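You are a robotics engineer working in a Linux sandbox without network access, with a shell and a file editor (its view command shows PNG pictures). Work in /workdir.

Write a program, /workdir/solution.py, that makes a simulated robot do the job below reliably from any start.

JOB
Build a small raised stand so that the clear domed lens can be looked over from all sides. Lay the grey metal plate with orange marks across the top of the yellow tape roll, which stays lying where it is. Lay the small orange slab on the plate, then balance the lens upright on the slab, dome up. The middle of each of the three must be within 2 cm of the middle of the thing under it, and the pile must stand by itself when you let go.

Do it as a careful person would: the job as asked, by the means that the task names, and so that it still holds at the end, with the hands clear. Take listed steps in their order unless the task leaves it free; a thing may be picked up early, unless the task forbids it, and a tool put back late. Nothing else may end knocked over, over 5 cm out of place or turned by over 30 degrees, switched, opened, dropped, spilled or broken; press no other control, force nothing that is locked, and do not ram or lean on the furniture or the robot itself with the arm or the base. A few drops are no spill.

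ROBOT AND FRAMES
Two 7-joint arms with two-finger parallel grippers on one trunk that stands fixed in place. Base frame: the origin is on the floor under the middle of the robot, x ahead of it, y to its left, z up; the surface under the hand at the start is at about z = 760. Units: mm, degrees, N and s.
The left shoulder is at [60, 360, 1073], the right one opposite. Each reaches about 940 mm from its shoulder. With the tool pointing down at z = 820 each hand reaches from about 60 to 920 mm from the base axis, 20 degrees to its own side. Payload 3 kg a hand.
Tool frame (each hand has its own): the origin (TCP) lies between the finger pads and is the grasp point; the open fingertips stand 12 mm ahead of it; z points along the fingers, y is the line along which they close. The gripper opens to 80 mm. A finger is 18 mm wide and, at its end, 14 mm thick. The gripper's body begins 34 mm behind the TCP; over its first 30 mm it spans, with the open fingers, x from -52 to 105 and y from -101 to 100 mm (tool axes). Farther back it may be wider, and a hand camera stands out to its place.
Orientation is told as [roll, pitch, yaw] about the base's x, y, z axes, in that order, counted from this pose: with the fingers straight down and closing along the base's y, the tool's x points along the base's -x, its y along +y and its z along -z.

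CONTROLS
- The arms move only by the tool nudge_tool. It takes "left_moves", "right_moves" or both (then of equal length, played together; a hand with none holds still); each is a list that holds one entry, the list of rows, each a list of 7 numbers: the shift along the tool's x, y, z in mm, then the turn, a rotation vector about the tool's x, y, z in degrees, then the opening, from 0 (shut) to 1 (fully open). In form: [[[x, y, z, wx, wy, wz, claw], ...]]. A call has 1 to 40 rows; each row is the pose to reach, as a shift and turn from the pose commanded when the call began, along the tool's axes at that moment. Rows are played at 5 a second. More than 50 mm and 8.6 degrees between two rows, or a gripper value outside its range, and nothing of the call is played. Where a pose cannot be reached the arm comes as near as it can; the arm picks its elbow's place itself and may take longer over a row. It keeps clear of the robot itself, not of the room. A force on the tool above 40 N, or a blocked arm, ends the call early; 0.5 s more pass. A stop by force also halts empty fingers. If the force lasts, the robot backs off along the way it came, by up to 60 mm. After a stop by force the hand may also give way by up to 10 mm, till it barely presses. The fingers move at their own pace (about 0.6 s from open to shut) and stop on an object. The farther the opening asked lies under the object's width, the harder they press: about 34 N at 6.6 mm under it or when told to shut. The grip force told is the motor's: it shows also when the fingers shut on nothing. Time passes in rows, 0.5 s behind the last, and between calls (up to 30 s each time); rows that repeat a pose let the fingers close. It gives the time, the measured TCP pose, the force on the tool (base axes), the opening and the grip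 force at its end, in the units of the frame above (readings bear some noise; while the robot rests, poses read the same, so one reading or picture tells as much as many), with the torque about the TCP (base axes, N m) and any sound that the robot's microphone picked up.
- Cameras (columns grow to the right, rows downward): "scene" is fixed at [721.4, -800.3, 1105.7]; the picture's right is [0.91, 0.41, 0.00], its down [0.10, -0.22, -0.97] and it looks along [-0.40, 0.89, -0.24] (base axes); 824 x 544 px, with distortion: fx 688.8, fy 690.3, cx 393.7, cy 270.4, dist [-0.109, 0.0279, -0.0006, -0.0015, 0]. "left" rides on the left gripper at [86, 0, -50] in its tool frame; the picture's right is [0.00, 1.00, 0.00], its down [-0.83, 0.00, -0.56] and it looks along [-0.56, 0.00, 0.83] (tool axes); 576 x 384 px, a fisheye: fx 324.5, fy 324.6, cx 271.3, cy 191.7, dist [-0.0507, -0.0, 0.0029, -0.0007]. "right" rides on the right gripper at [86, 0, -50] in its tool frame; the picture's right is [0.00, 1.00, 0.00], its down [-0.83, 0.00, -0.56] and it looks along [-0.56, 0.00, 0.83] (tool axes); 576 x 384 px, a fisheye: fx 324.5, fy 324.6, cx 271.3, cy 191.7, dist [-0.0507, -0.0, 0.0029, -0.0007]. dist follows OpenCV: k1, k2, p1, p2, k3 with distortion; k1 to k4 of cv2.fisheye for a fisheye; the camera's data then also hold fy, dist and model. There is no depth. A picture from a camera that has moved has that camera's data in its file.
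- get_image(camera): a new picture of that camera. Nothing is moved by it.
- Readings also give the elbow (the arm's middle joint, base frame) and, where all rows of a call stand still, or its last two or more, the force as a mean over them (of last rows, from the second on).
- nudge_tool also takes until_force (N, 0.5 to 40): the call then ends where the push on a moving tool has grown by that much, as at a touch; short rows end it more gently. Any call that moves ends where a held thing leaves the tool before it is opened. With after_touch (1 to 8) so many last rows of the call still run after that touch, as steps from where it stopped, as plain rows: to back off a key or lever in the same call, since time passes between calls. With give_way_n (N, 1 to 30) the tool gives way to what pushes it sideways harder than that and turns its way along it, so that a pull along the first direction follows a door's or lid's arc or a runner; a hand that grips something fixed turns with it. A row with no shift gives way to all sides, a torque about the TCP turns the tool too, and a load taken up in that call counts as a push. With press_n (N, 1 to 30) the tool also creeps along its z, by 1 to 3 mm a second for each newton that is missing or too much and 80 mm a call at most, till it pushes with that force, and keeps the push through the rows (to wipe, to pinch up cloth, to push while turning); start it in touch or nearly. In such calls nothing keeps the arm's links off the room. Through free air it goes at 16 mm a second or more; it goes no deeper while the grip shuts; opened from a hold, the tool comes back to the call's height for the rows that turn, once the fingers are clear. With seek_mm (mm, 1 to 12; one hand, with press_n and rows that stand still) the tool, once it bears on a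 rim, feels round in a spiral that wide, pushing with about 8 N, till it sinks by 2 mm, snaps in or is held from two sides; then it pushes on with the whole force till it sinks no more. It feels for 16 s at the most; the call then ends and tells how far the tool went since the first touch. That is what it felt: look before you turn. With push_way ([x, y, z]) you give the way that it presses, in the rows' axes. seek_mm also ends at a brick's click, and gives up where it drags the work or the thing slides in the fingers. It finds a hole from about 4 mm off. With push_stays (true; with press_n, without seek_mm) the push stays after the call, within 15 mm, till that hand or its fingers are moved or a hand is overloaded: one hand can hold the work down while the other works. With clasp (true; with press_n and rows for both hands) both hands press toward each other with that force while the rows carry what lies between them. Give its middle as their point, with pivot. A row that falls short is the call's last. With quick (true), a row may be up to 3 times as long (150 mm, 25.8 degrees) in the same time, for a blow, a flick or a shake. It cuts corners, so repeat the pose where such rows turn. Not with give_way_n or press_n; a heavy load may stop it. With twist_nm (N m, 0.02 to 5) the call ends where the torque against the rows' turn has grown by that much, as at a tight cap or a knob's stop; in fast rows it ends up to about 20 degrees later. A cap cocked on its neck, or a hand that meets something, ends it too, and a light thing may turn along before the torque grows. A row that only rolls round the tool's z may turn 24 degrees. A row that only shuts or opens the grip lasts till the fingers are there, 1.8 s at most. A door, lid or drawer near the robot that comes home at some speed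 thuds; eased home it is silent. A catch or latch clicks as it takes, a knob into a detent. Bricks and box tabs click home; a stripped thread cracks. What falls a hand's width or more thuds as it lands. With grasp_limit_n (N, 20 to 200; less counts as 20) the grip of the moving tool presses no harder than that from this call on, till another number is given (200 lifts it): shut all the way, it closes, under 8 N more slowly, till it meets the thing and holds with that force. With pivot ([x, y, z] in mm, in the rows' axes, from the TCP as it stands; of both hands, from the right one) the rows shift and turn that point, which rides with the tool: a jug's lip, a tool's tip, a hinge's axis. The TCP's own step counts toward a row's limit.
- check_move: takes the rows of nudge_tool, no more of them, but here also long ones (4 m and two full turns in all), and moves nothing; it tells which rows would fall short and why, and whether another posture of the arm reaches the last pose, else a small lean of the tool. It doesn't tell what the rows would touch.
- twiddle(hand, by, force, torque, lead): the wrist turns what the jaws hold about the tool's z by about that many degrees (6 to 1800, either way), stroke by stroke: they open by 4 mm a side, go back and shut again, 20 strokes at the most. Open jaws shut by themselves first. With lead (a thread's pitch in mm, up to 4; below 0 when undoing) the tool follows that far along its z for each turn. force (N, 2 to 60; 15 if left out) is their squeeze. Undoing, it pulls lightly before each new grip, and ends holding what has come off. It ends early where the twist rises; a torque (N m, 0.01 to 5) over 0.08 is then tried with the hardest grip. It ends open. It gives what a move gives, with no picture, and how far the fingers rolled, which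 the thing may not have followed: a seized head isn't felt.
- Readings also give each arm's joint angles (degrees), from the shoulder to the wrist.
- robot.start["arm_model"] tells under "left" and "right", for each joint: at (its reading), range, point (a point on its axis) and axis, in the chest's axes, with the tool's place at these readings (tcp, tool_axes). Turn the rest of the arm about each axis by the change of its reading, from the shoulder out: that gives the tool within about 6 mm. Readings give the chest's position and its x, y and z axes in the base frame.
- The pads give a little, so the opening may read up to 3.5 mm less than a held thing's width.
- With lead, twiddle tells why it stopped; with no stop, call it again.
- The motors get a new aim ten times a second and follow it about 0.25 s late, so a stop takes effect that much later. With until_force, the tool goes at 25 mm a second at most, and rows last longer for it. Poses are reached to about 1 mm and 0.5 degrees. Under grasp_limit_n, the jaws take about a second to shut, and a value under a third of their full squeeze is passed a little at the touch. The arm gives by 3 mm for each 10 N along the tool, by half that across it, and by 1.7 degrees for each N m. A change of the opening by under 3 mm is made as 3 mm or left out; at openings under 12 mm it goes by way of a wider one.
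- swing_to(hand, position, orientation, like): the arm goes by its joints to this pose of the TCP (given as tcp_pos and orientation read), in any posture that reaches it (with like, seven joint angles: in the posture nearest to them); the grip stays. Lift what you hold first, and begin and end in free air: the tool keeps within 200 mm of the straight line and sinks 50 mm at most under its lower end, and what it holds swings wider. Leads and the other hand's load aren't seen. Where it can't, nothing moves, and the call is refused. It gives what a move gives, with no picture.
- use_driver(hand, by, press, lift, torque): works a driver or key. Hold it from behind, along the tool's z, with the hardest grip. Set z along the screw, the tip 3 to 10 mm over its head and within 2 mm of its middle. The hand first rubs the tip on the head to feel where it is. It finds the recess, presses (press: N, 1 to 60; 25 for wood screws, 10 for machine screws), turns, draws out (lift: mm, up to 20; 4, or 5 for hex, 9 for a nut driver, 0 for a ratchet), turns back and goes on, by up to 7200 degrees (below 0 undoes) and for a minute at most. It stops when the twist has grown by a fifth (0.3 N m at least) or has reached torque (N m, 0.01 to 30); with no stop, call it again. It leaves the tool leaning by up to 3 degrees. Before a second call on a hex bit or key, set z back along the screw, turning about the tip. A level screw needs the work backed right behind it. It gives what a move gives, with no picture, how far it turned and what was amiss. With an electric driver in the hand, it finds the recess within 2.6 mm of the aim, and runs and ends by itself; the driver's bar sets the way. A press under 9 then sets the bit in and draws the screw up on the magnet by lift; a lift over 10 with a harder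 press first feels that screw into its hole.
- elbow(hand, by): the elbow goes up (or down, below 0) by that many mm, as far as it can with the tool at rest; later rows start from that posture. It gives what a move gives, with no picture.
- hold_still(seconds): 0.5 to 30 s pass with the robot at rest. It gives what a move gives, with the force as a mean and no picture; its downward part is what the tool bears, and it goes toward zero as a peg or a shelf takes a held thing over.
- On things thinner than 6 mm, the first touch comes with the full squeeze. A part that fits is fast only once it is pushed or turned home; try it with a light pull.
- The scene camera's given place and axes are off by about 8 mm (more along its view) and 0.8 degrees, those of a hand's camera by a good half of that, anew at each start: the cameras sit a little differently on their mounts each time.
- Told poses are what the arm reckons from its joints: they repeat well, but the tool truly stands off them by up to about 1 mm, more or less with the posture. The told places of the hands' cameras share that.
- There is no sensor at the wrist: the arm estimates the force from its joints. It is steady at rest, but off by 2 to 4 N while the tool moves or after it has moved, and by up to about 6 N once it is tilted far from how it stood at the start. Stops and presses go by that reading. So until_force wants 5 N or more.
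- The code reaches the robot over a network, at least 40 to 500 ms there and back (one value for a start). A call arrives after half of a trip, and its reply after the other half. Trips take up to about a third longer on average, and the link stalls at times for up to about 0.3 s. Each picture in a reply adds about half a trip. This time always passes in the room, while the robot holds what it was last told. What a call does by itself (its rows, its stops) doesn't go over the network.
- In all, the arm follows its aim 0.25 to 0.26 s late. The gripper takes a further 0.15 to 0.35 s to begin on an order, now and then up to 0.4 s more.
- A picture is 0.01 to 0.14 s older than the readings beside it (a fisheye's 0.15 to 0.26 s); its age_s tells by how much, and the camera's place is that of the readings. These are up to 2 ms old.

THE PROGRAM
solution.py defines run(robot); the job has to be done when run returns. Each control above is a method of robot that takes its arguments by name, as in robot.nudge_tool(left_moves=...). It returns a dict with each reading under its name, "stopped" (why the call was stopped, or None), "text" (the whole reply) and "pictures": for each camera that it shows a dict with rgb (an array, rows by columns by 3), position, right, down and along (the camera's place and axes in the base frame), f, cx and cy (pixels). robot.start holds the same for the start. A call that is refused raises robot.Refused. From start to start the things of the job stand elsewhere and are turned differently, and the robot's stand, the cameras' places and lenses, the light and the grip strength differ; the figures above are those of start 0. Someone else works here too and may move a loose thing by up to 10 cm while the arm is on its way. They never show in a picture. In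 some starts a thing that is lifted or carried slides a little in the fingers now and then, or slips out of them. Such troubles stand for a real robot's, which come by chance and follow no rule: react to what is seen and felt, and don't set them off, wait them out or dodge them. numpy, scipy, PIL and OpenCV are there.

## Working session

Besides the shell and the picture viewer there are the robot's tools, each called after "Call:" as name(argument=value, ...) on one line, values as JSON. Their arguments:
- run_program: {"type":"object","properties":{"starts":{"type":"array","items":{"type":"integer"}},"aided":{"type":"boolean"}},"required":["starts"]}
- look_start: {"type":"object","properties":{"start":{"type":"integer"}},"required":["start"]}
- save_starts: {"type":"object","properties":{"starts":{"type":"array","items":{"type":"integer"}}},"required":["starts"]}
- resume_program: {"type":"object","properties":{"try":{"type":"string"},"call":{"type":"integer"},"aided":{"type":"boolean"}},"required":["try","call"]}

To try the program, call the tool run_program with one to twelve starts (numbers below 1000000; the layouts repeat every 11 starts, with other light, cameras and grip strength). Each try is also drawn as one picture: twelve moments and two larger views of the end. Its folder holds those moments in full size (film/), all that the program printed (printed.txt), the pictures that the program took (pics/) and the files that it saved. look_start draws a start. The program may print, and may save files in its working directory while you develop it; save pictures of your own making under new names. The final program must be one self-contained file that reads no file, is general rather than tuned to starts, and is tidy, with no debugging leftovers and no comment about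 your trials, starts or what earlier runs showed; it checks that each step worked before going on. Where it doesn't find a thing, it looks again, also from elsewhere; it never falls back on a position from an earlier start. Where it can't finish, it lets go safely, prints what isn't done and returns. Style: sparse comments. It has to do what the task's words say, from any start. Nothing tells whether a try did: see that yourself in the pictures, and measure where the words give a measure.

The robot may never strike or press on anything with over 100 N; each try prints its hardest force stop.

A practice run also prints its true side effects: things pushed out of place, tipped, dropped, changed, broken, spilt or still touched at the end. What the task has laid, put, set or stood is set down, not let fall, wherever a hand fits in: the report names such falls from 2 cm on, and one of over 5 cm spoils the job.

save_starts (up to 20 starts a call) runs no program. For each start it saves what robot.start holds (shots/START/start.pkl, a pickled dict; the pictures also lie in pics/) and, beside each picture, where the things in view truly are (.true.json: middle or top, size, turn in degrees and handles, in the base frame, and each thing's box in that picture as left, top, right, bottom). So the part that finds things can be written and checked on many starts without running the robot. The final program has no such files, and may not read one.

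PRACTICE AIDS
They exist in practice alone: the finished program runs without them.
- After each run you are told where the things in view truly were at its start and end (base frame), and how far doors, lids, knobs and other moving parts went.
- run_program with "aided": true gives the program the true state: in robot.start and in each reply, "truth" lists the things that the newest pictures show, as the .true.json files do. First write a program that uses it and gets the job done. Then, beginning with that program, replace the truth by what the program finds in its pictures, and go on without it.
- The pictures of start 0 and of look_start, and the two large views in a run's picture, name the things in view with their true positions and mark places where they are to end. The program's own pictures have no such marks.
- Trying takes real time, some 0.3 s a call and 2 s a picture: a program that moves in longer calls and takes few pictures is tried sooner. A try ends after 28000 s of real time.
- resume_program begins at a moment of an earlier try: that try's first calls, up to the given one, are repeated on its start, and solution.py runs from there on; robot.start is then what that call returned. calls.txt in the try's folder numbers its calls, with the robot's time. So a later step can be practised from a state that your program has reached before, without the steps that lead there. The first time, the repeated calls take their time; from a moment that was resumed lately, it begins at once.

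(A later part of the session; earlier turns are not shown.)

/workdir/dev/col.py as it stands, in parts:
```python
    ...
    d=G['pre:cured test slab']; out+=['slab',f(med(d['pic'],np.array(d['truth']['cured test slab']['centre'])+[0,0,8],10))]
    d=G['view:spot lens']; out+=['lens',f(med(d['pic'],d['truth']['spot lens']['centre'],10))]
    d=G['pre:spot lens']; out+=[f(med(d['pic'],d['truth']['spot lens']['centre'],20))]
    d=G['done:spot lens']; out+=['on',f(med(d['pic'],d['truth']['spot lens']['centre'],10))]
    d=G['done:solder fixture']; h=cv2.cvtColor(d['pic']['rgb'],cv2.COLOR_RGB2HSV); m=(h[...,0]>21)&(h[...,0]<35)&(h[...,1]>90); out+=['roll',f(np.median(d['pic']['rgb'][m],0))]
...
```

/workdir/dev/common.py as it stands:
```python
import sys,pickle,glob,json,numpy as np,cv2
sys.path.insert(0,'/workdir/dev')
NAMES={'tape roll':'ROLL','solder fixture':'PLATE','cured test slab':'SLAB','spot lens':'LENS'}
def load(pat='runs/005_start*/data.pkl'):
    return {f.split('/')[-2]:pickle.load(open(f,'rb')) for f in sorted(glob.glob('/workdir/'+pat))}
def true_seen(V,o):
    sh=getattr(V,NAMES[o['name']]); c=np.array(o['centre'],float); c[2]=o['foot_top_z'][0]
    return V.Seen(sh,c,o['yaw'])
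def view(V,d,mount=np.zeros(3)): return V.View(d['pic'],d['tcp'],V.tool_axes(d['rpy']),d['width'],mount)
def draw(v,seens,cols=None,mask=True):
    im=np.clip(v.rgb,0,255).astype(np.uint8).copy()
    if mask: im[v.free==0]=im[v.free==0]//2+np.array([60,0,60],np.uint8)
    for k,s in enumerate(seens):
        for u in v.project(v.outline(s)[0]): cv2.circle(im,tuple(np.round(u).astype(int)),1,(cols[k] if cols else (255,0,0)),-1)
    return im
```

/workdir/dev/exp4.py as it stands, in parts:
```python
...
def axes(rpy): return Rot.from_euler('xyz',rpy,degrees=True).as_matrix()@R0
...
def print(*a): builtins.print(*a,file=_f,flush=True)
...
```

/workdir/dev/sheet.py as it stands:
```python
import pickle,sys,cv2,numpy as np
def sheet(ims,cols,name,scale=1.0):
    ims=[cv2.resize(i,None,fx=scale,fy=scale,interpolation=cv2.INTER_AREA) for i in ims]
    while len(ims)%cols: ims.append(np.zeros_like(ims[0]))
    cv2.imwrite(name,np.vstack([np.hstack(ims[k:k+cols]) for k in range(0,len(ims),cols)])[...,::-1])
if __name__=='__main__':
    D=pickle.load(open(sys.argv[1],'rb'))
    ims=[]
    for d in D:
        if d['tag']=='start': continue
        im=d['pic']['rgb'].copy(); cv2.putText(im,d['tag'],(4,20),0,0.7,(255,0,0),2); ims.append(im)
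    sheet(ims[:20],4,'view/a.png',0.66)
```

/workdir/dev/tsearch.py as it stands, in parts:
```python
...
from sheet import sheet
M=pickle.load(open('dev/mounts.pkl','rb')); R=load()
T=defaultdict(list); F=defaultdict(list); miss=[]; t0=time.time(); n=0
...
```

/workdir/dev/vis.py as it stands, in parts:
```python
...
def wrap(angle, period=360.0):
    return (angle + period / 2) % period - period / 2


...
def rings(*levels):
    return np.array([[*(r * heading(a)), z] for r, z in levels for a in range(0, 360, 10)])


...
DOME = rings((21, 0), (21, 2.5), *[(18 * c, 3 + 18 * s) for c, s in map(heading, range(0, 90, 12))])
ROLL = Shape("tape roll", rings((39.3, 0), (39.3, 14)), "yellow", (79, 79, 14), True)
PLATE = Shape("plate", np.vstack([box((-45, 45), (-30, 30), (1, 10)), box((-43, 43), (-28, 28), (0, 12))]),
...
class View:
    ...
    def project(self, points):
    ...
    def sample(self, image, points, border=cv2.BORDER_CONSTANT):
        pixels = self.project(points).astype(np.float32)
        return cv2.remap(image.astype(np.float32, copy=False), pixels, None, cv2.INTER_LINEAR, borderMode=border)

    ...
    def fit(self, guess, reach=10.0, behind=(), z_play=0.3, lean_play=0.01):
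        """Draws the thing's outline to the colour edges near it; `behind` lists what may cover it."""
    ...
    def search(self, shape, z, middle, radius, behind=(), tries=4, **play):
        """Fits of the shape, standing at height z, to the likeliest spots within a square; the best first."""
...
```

View /workdir/view/a.png

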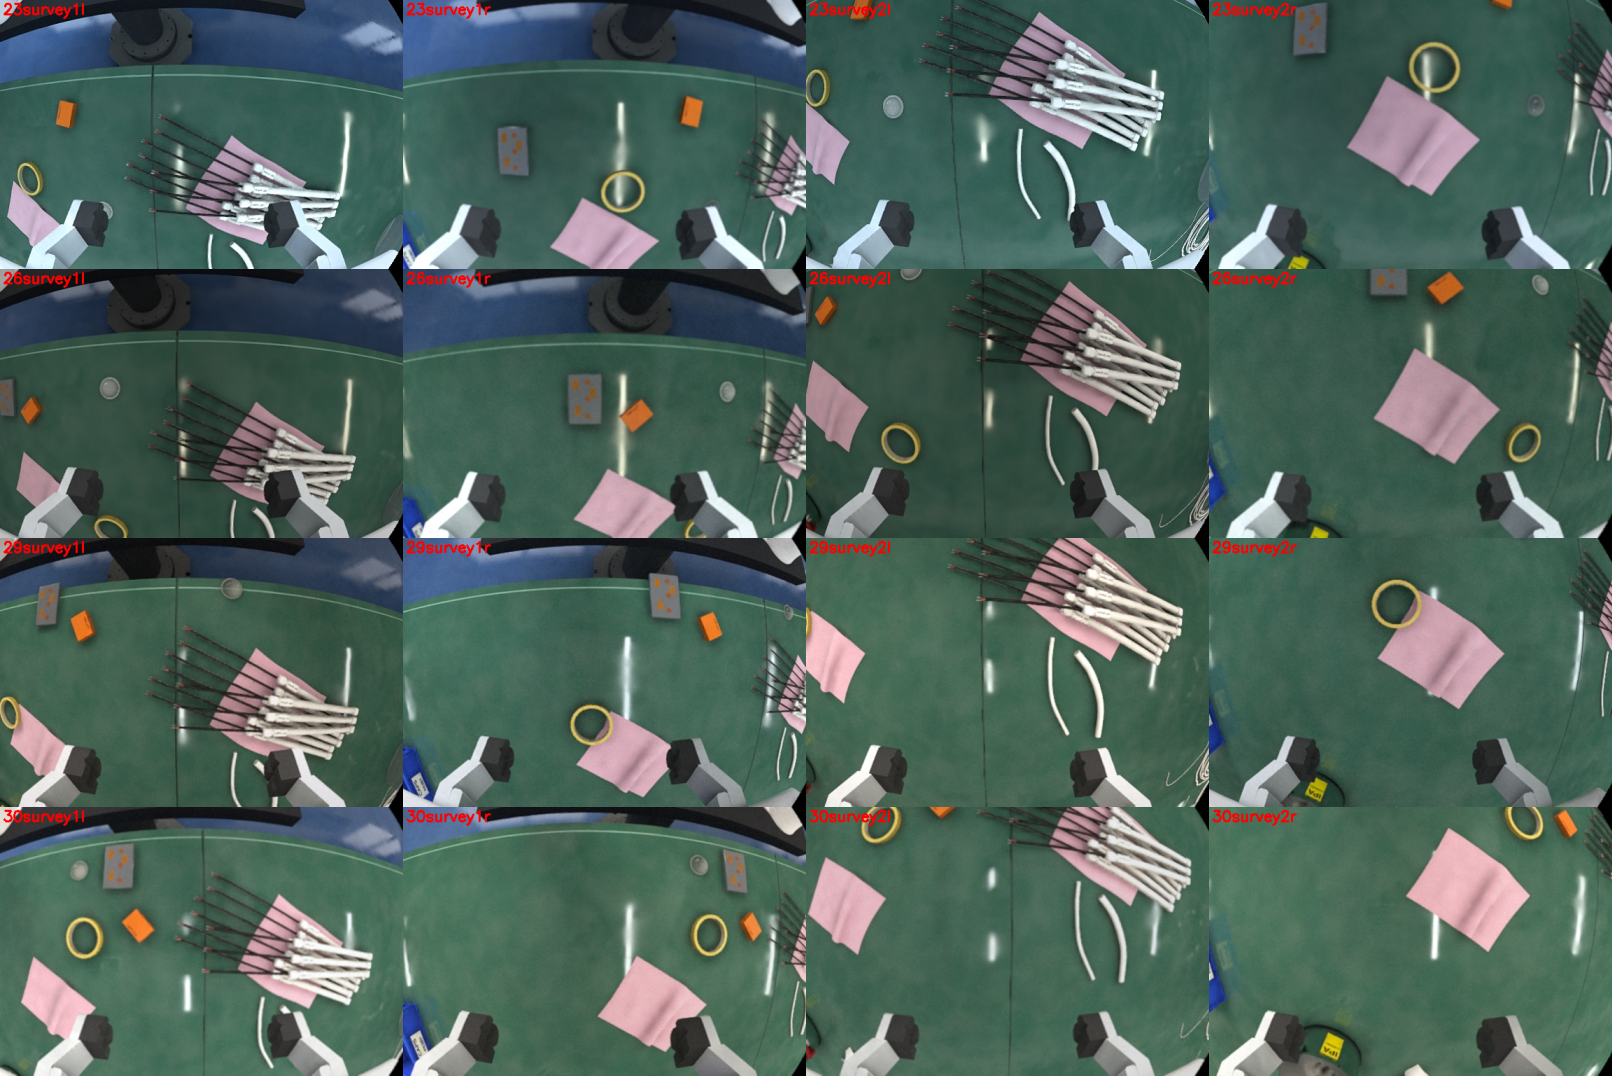

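```bash
cd /workdir && cat > dev/thover.py <<'EOF'
from common import *
import vis as V
from sheet import sheet
M=pickle.load(open('dev/mounts.pkl','rb')); R=load()
N=['tape roll','solder fixture','cured test slab','spot lens']
ims=[]
for run,D in R.items():
    for d in D:
        t=d['tag'].split(':')
        if t[0]=='hover':
            v=view(V,d,M[run,d['hand']]); k=N.index(t[1])
            held=true_seen(V,d['truth'][t[1]]); und=true_seen(V,d['truth'][N[k-1]])
            h=v.fit(held,6,z_play=3); u=v.search(und.shape,und.pos[2],und.xy,60,behind=[h])
            u=u[0] if u else None
            e=lambda s,tr: np.round([*(v.axes.T@(s.pos-tr.pos)),V.wrap(s.yaw-tr.yaw,180),s.score,s.visible],2)
            print(run[-2:],t[1][:6],'held',e(h,held),'under',e(u,und) if u else None, np.round(v.fit(und,8,[h]).score,2))
            if run[-2:] in('22','24','27','29'): ims.append(draw(v,[h]+([u] if u else []),[(255,0,0),(0,0,255)]))
sheet(ims,3,'view/a.png',0.9)
EOF
python dev/thover.py
```

```text
22 solder held [-0.6  -0.6  -1.37 -0.09  1.    0.49] under [ 8.5e-01 -5.2e-01 -1.0e-02  7.8e+01  1.0e+00  2.5e-01] 1.0
22 cured  held [-3.25 -2.06  0.86 -4.54  0.85  0.4 ] under [-0.84 -1.07 -0.04 -0.02  1.    0.56] 1.0
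22 spot l held [ 0.86 -0.56 -1.   -0.    0.91  0.47] under [-0.43 -0.83 -0.01  0.06  0.82  0.5 ] 0.82
23 solder held [ 0.44  0.   -4.16 -0.    1.    0.47] under [ 2.0e+00 -1.8e-01 -1.0e-02  5.3e+01  1.0e+00  2.5e-01] 1.0
23 cured  held [-1.66  1.63  1.9   4.15  0.7   0.42] under [ 1.25 -0.04  0.09 -0.38  1.    0.54] 1.0
23 spot l held [ 0.27 -0.1  -0.56  0.    0.69  0.39] under [ 0.51  0.26  0.   -0.25  0.86  0.51] 0.86
24 solder held [-0.55 -0.21 -1.25 -0.07  0.96  0.6 ] under [ 0.8   0.5  -0.   73.    1.    0.28] 1.0
24 cured  held [-2.65 -0.07  0.65 -1.    0.9   0.43] under [-0.17  0.15 -0.   -0.23  1.    0.57] 1.0
24 spot l held [ 0.   -0.23 -1.34  0.    0.91  0.47] under [-0.05  0.16 -0.01  0.26  0.84  0.51] 0.84
25 solder held [-0.53 -0.07  0.57 -0.44  0.98  0.67] under [ 1.53e+00  3.00e-02 -0.00e+00 -7.50e+01  1.00e+00  2.50e-01] 1.0
25 cured  held [-2.07 -1.09  1.96 -2.93  0.9   0.43] under [ 0.12 -0.28  0.11 -0.95  1.    0.57] 1.0
25 spot l held [-0.13  0.5  -0.38  0.    0.8   0.47] under [-0.24  0.16  0.01 -0.56  0.86  0.49] 0.86
26 solder held [-0.32  0.35  1.63 -0.1   1.    0.68] under [  3.03   0.27  -0.   -15.     1.     0.25] 1.0
26 cured  held [-1.02  2.41  2.35  5.36  0.91  0.46] under [ 0.88  0.06  0.15 -0.29  0.98  0.56] 0.98
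26 spot l held [0.58 1.02 0.45 0.   0.91 0.49] under [ 1.45  0.33  0.05 -1.26  0.85  0.5 ] 0.87
27 solder held [-0.24 -0.14  1.72 -0.15  1.    0.69] under [ 2.86 -0.14  0.   53.    1.    0.22] 1.0
27 cured  held [-0.37 -1.3   2.5  -1.39  0.91  0.44] under [ 0.97 -0.93  0.16  0.04  1.    0.57] 0.98
27 spot l held [-0.32 -0.19  2.12 -0.    0.84  0.51] under [ 1.67 -0.61  0.06 -0.77  0.86  0.49] 0.86
28 solder held [-0.78 -0.67  0.61 -0.48  0.97  0.53] under [ 1.45e+00  1.00e-01 -1.00e-02 -5.70e+01  1.00e+00  2.60e-01] 1.0
28 cured  held [-2.11 -0.61  1.86 -1.84  0.89  0.39] under [-0.77 -0.44 -0.05 -0.92  1.    0.54] 1.0
28 spot l held [ 0.54 -0.03  0.06  0.    0.69  0.49] under [ 0.25 -0.18  0.   -0.32  0.86  0.5 ] 0.86
29 solder held [-1.16 -0.34  0.58 -0.23  1.    0.67] under [  1.4   -0.17  -0.   -70.     1.     0.25] 1.0
29 cured  held [-1.63 -1.36  1.17 -0.48  0.9   0.4 ] under [ 0.17 -0.51  0.02 -0.84  1.    0.54] 1.0
29 spot l held [ 0.52 -0.57 -0.38  0.    0.89  0.49] under [-0.04 -0.95 -0.   -0.41  0.86  0.49] 0.86
30 solder held [-1.13  0.48  0.01  0.72  0.89  0.57] under [ 4.1e-01  3.7e-01 -1.0e-02  7.6e+01  1.0e+00  2.8e-01] 1.0
30 cured  held [-2.58  0.48  1.47 -1.2   0.9   0.4 ] under [-0.98 -0.36  0.1  -0.13  1.    0.57] 1.0
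30 spot l held [-0.82  0.81 -0.7   0.    0.66  0.47] under [-1.31 -0.05 -0.03  0.09  0.79  0.5 ] 0.8
31 solder held [-0.8   0.48  1.81  0.34  1.    0.69] under [ 2.08e+00  2.90e-01 -1.00e-02 -7.70e+01  1.00e+00  2.50e-01] 1.0
31 cured  held [-0.76  1.05  2.35 -0.15  0.79  0.53] under [0.97 0.21 0.04 0.18 1.   0.53] 1.0
31 spot l held [ 1.48 -0.12  0.53  0.    0.87  0.51] under [ 0.96 -0.19  0.04 -0.23  0.87  0.47] 0.87
32 solder held [-0.88 -0.33  0.91 -0.12  0.99  0.74] under [ 1.78  0.35  0.   79.    1.    0.21] 1.0
32 cured  held [-1.19  0.29  1.93  2.54  0.86  0.4 ] under [ 0.09  0.08  0.07 -0.14  1.    0.54] 1.0
32 spot l held [ 0.91 -0.03  0.03 -0.    0.86  0.51] under [ 0.91  0.75  0.04 -0.73  0.83  0.5 ] 0.83
```

View /workdir/view/a.png

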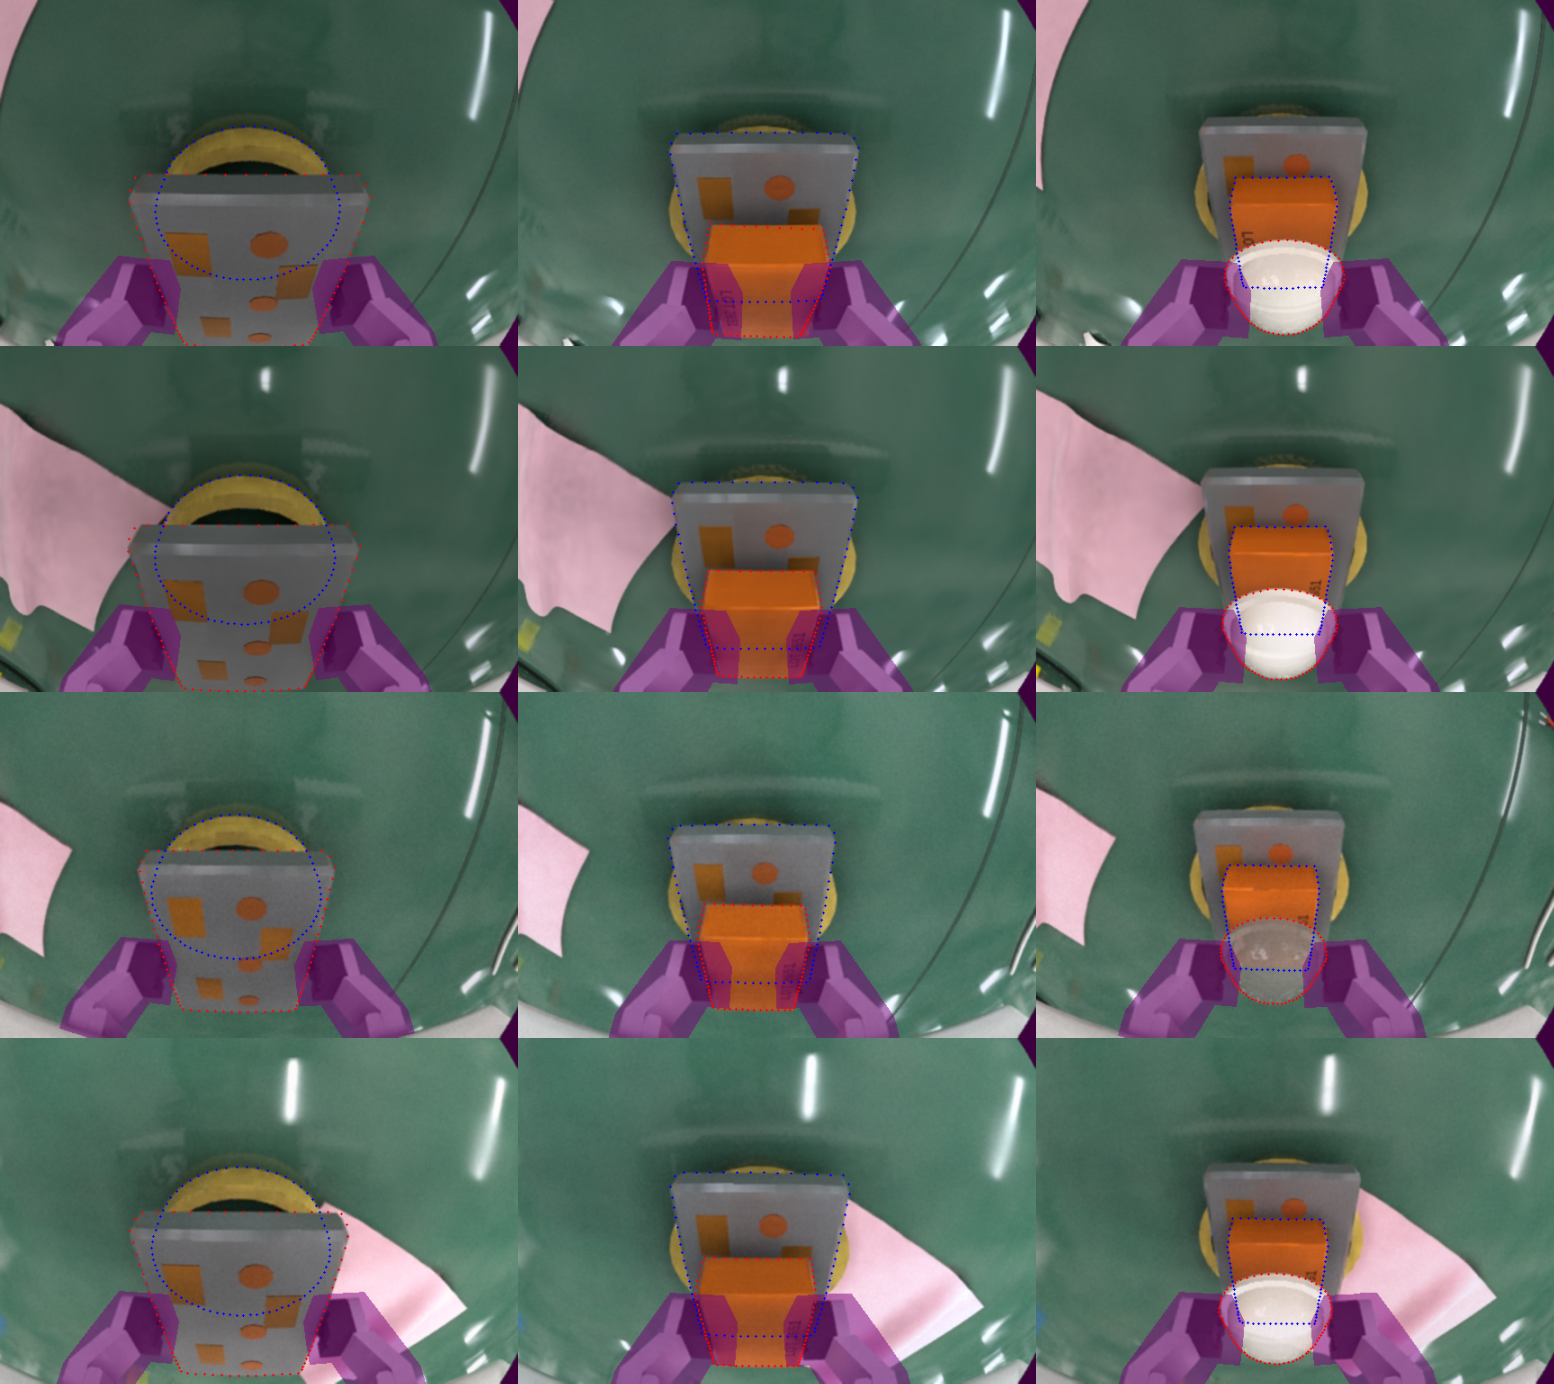

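```bash
cd /workdir && cat > dev/tdone.py <<'EOF'
from common import *
import vis as V
from sheet import sheet
M=pickle.load(open('dev/mounts.pkl','rb')); R=load()
ims=[]
for tag in ('done:spot lens','view:spot lens'):
  for run,D in R.items():
    for d in D:
        if d['tag']==tag:
            v=view(V,d,M[run,d['hand']]); s=true_seen(V,d['truth']['spot lens'])
            u=v.project(s.pos); im=np.clip(v.rgb,0,255).astype(np.uint8)
            im=cv2.warpAffine(im,np.array([[1.3,0,125-u[0]*1.3],[0,1.3,125-u[1]*1.3]]),(250,250)); cv2.putText(im,run[-2:]+d['hand'][0]+' %.2f'%v.fit(s,6).score,(2,14),0,0.5,(255,255,0),1)
            ims.append(im); break
  ims.append(np.zeros_like(im))
sheet(ims,6,'view/a.png')
EOF
python dev/tdone.py
```

```text
(no output)
```

View /workdir/view/a.png

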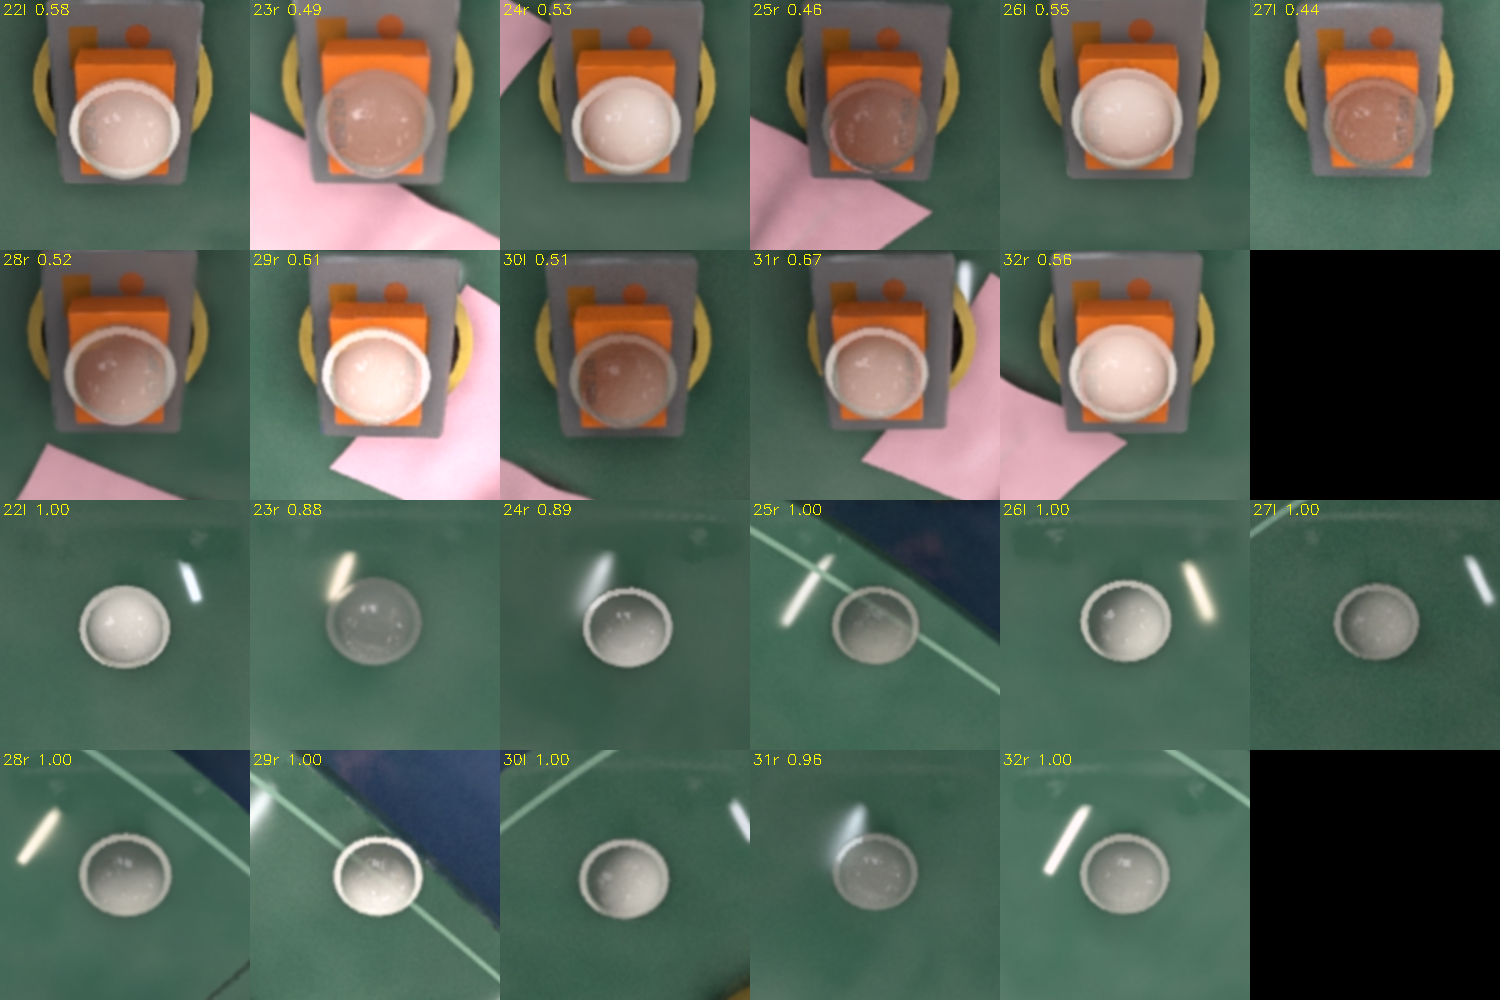

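```bash
cd /workdir && cat > dev/tsat.py <<'EOF'
from common import *
import vis as V
M=pickle.load(open('dev/mounts.pkl','rb')); R=load()
for run,D in R.items():
    out=[]
    for tag in ('done:cured test slab','done:spot lens'):
        for d in D:
            if d['tag']==tag:
                v=view(V,d,M[run,d['hand']]); s=true_seen(V,d['truth']['cured test slab'])
                sp=(V.rings((5,10),(10,10))+[*s.xy,s.top])[None]
                out.append(np.round(np.percentile(v.sample(v.sat,sp),[10,50,90]),2))
    print(run[-2:],*out)
for k in range(0,20,3):
    s=pickle.load(open(f'shots/{k}/start.pkl','rb'))
    print(k,s['chest position'],s['left_tcp_pos'],s['right_tcp_pos'],s['left_orientation'],s['right_orientation'],s['left_grip_width'])
print(s.keys()); print({k:(v if k!='joints' else v[:2]) for k,v in s['arm_model']['left'].items()} if isinstance(s['arm_model']['left'],dict) else s['arm_model']['left'][:2])
EOF
python dev/tsat.py; cat runs/005_start29/calls.txt | head -20
```

```text
22 [0.8  0.81 0.81] [0.16 0.18 0.2 ]
23 [0.77 0.78 0.79] [0.3  0.33 0.34]
24 [0.8  0.81 0.83] [0.12 0.16 0.22]
25 [0.82 0.84 0.85] [0.36 0.41 0.46]
26 [0.8  0.81 0.81] [0.14 0.17 0.23]
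27 [0.76 0.78 0.79] [0.35 0.4  0.42]
28 [0.8  0.81 0.82] [0.21 0.25 0.32]
29 [0.74 0.75 0.77] [0.11 0.14 0.18]
30 [0.82 0.83 0.84] [0.31 0.37 0.45]
31 [0.81 0.82 0.83] [0.2  0.22 0.23]
32 [0.8  0.8  0.81] [0.15 0.17 0.21]
0 [0.0, 0.1, 1073.2] [620.8, 209.9, 1014.3] [453.2, -300.9, 1045.6] [0.0, 0.0, 0.0] [0.0, 0.0, -0.1] 80.0
3 [0.1, 0.0, 1073.0] [478.7, 76.7, 981.6] [421.8, -349.8, 983.0] [0.0, 0.0, 0.0] [0.0, 0.0, -0.1] 79.9
6 [0.1, 0.0, 1073.1] [535.6, 118.4, 1033.8] [476.4, -418.3, 960.3] [0.0, 0.1, 0.0] [0.0, -0.1, 0.1] 79.9
9 [0.1, -0.1, 1073.0] [482.2, -53.0, 1021.5] [467.1, -451.1, 1047.2] [0.0, 0.0, 0.0] [0.0, 0.0, 0.0] 80.1
12 [-0.0, -0.1, 1072.8] [504.3, 99.0, 968.4] [518.9, -359.8, 990.5] [0.0, 0.0, 0.0] [0.0, 0.0, 0.0] 80.0
15 [-0.1, 0.1, 1073.2] [549.7, 128.1, 985.9] [504.7, -291.2, 980.6] [0.0, 0.1, -0.1] [0.0, 0.0, 0.1] 80.0
18 [0.1, 0.0, 1073.0] [508.4, 253.0, 986.7] [504.8, -172.0, 1012.4] [0.0, 0.0, 0.0] [0.0, -0.1, 0.0] 79.9
dict_keys(['stopped', 'text', 't', 'left_tcp_pos', 'left_orientation', 'left_wrist_force', 'left_torque', 'left_grip_width', 'left_grip_force', 'left_joint angles', 'left_elbow', 'right_tcp_pos', 'right_orientation', 'right_wrist_force', 'right_torque', 'right_grip_width', 'right_grip_force', 'right_joint angles', 'right_elbow', 'chest position', 'chest axes', 'pictures', 'arm_model'])
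{'at': [8.37, -8.17, 5.01, 141.56, 0.99, 46.55, 12.65], 'range': [[-164.0, 164.0], [-99.0, 99.0], [-164.0, 164.0], [6.0, 174.0], [-164.0, 164.0], [-33.0, 179.0], [-209.0, 119.0]], 'point': [[60.0, 360.0, 0.0], [60.0, 360.0, 0.0], [15.5, 366.5, 312.8], [95.0, 347.6, 324.5], [422.2, 272.6, 120.5], [422.2, 272.6, 120.5], [508.1, 253.3, 13.6]], 'axis': [[0.0, 0.0, -1.0], [0.1456, 0.9894, 0.0], [0.1407, -0.0207, -0.9898], [0.2306, 0.973, 0.0124], [-0.7088, 0.1592, 0.6872], [0.219, 0.9757, -0.0001], [-0.0007, 0.0003, 1.0]], 'slides': [False, False, False, False, False, False, False], 'tcp': [508.2, 253.3, -86.4], 'tool_axes': [[-1.0, 0.0, -0.0007], [0.0, 1.0, -0.0003], [0.0007, -0.0003, -1.0]]}
1 1.4 s nudge_tool
2 1.6 s get_image
3 3.1 s nudge_tool
4 3.3 s get_image
5 5.0 s nudge_tool
6 5.2 s get_image
7 6.7 s nudge_tool
8 6.9 s get_image
9 9.6 s nudge_tool
10 12.1 s nudge_tool
11 12.2 s get_image
12 13.6 s nudge_tool
13 13.8 s get_image
14 14.9 s nudge_tool
15 15.1 s get_image
16 16.0 s nudge_tool
17 16.2 s get_image
18 18.3 s nudge_tool
19 20.6 s nudge_tool
20 20.7 s get_image
```

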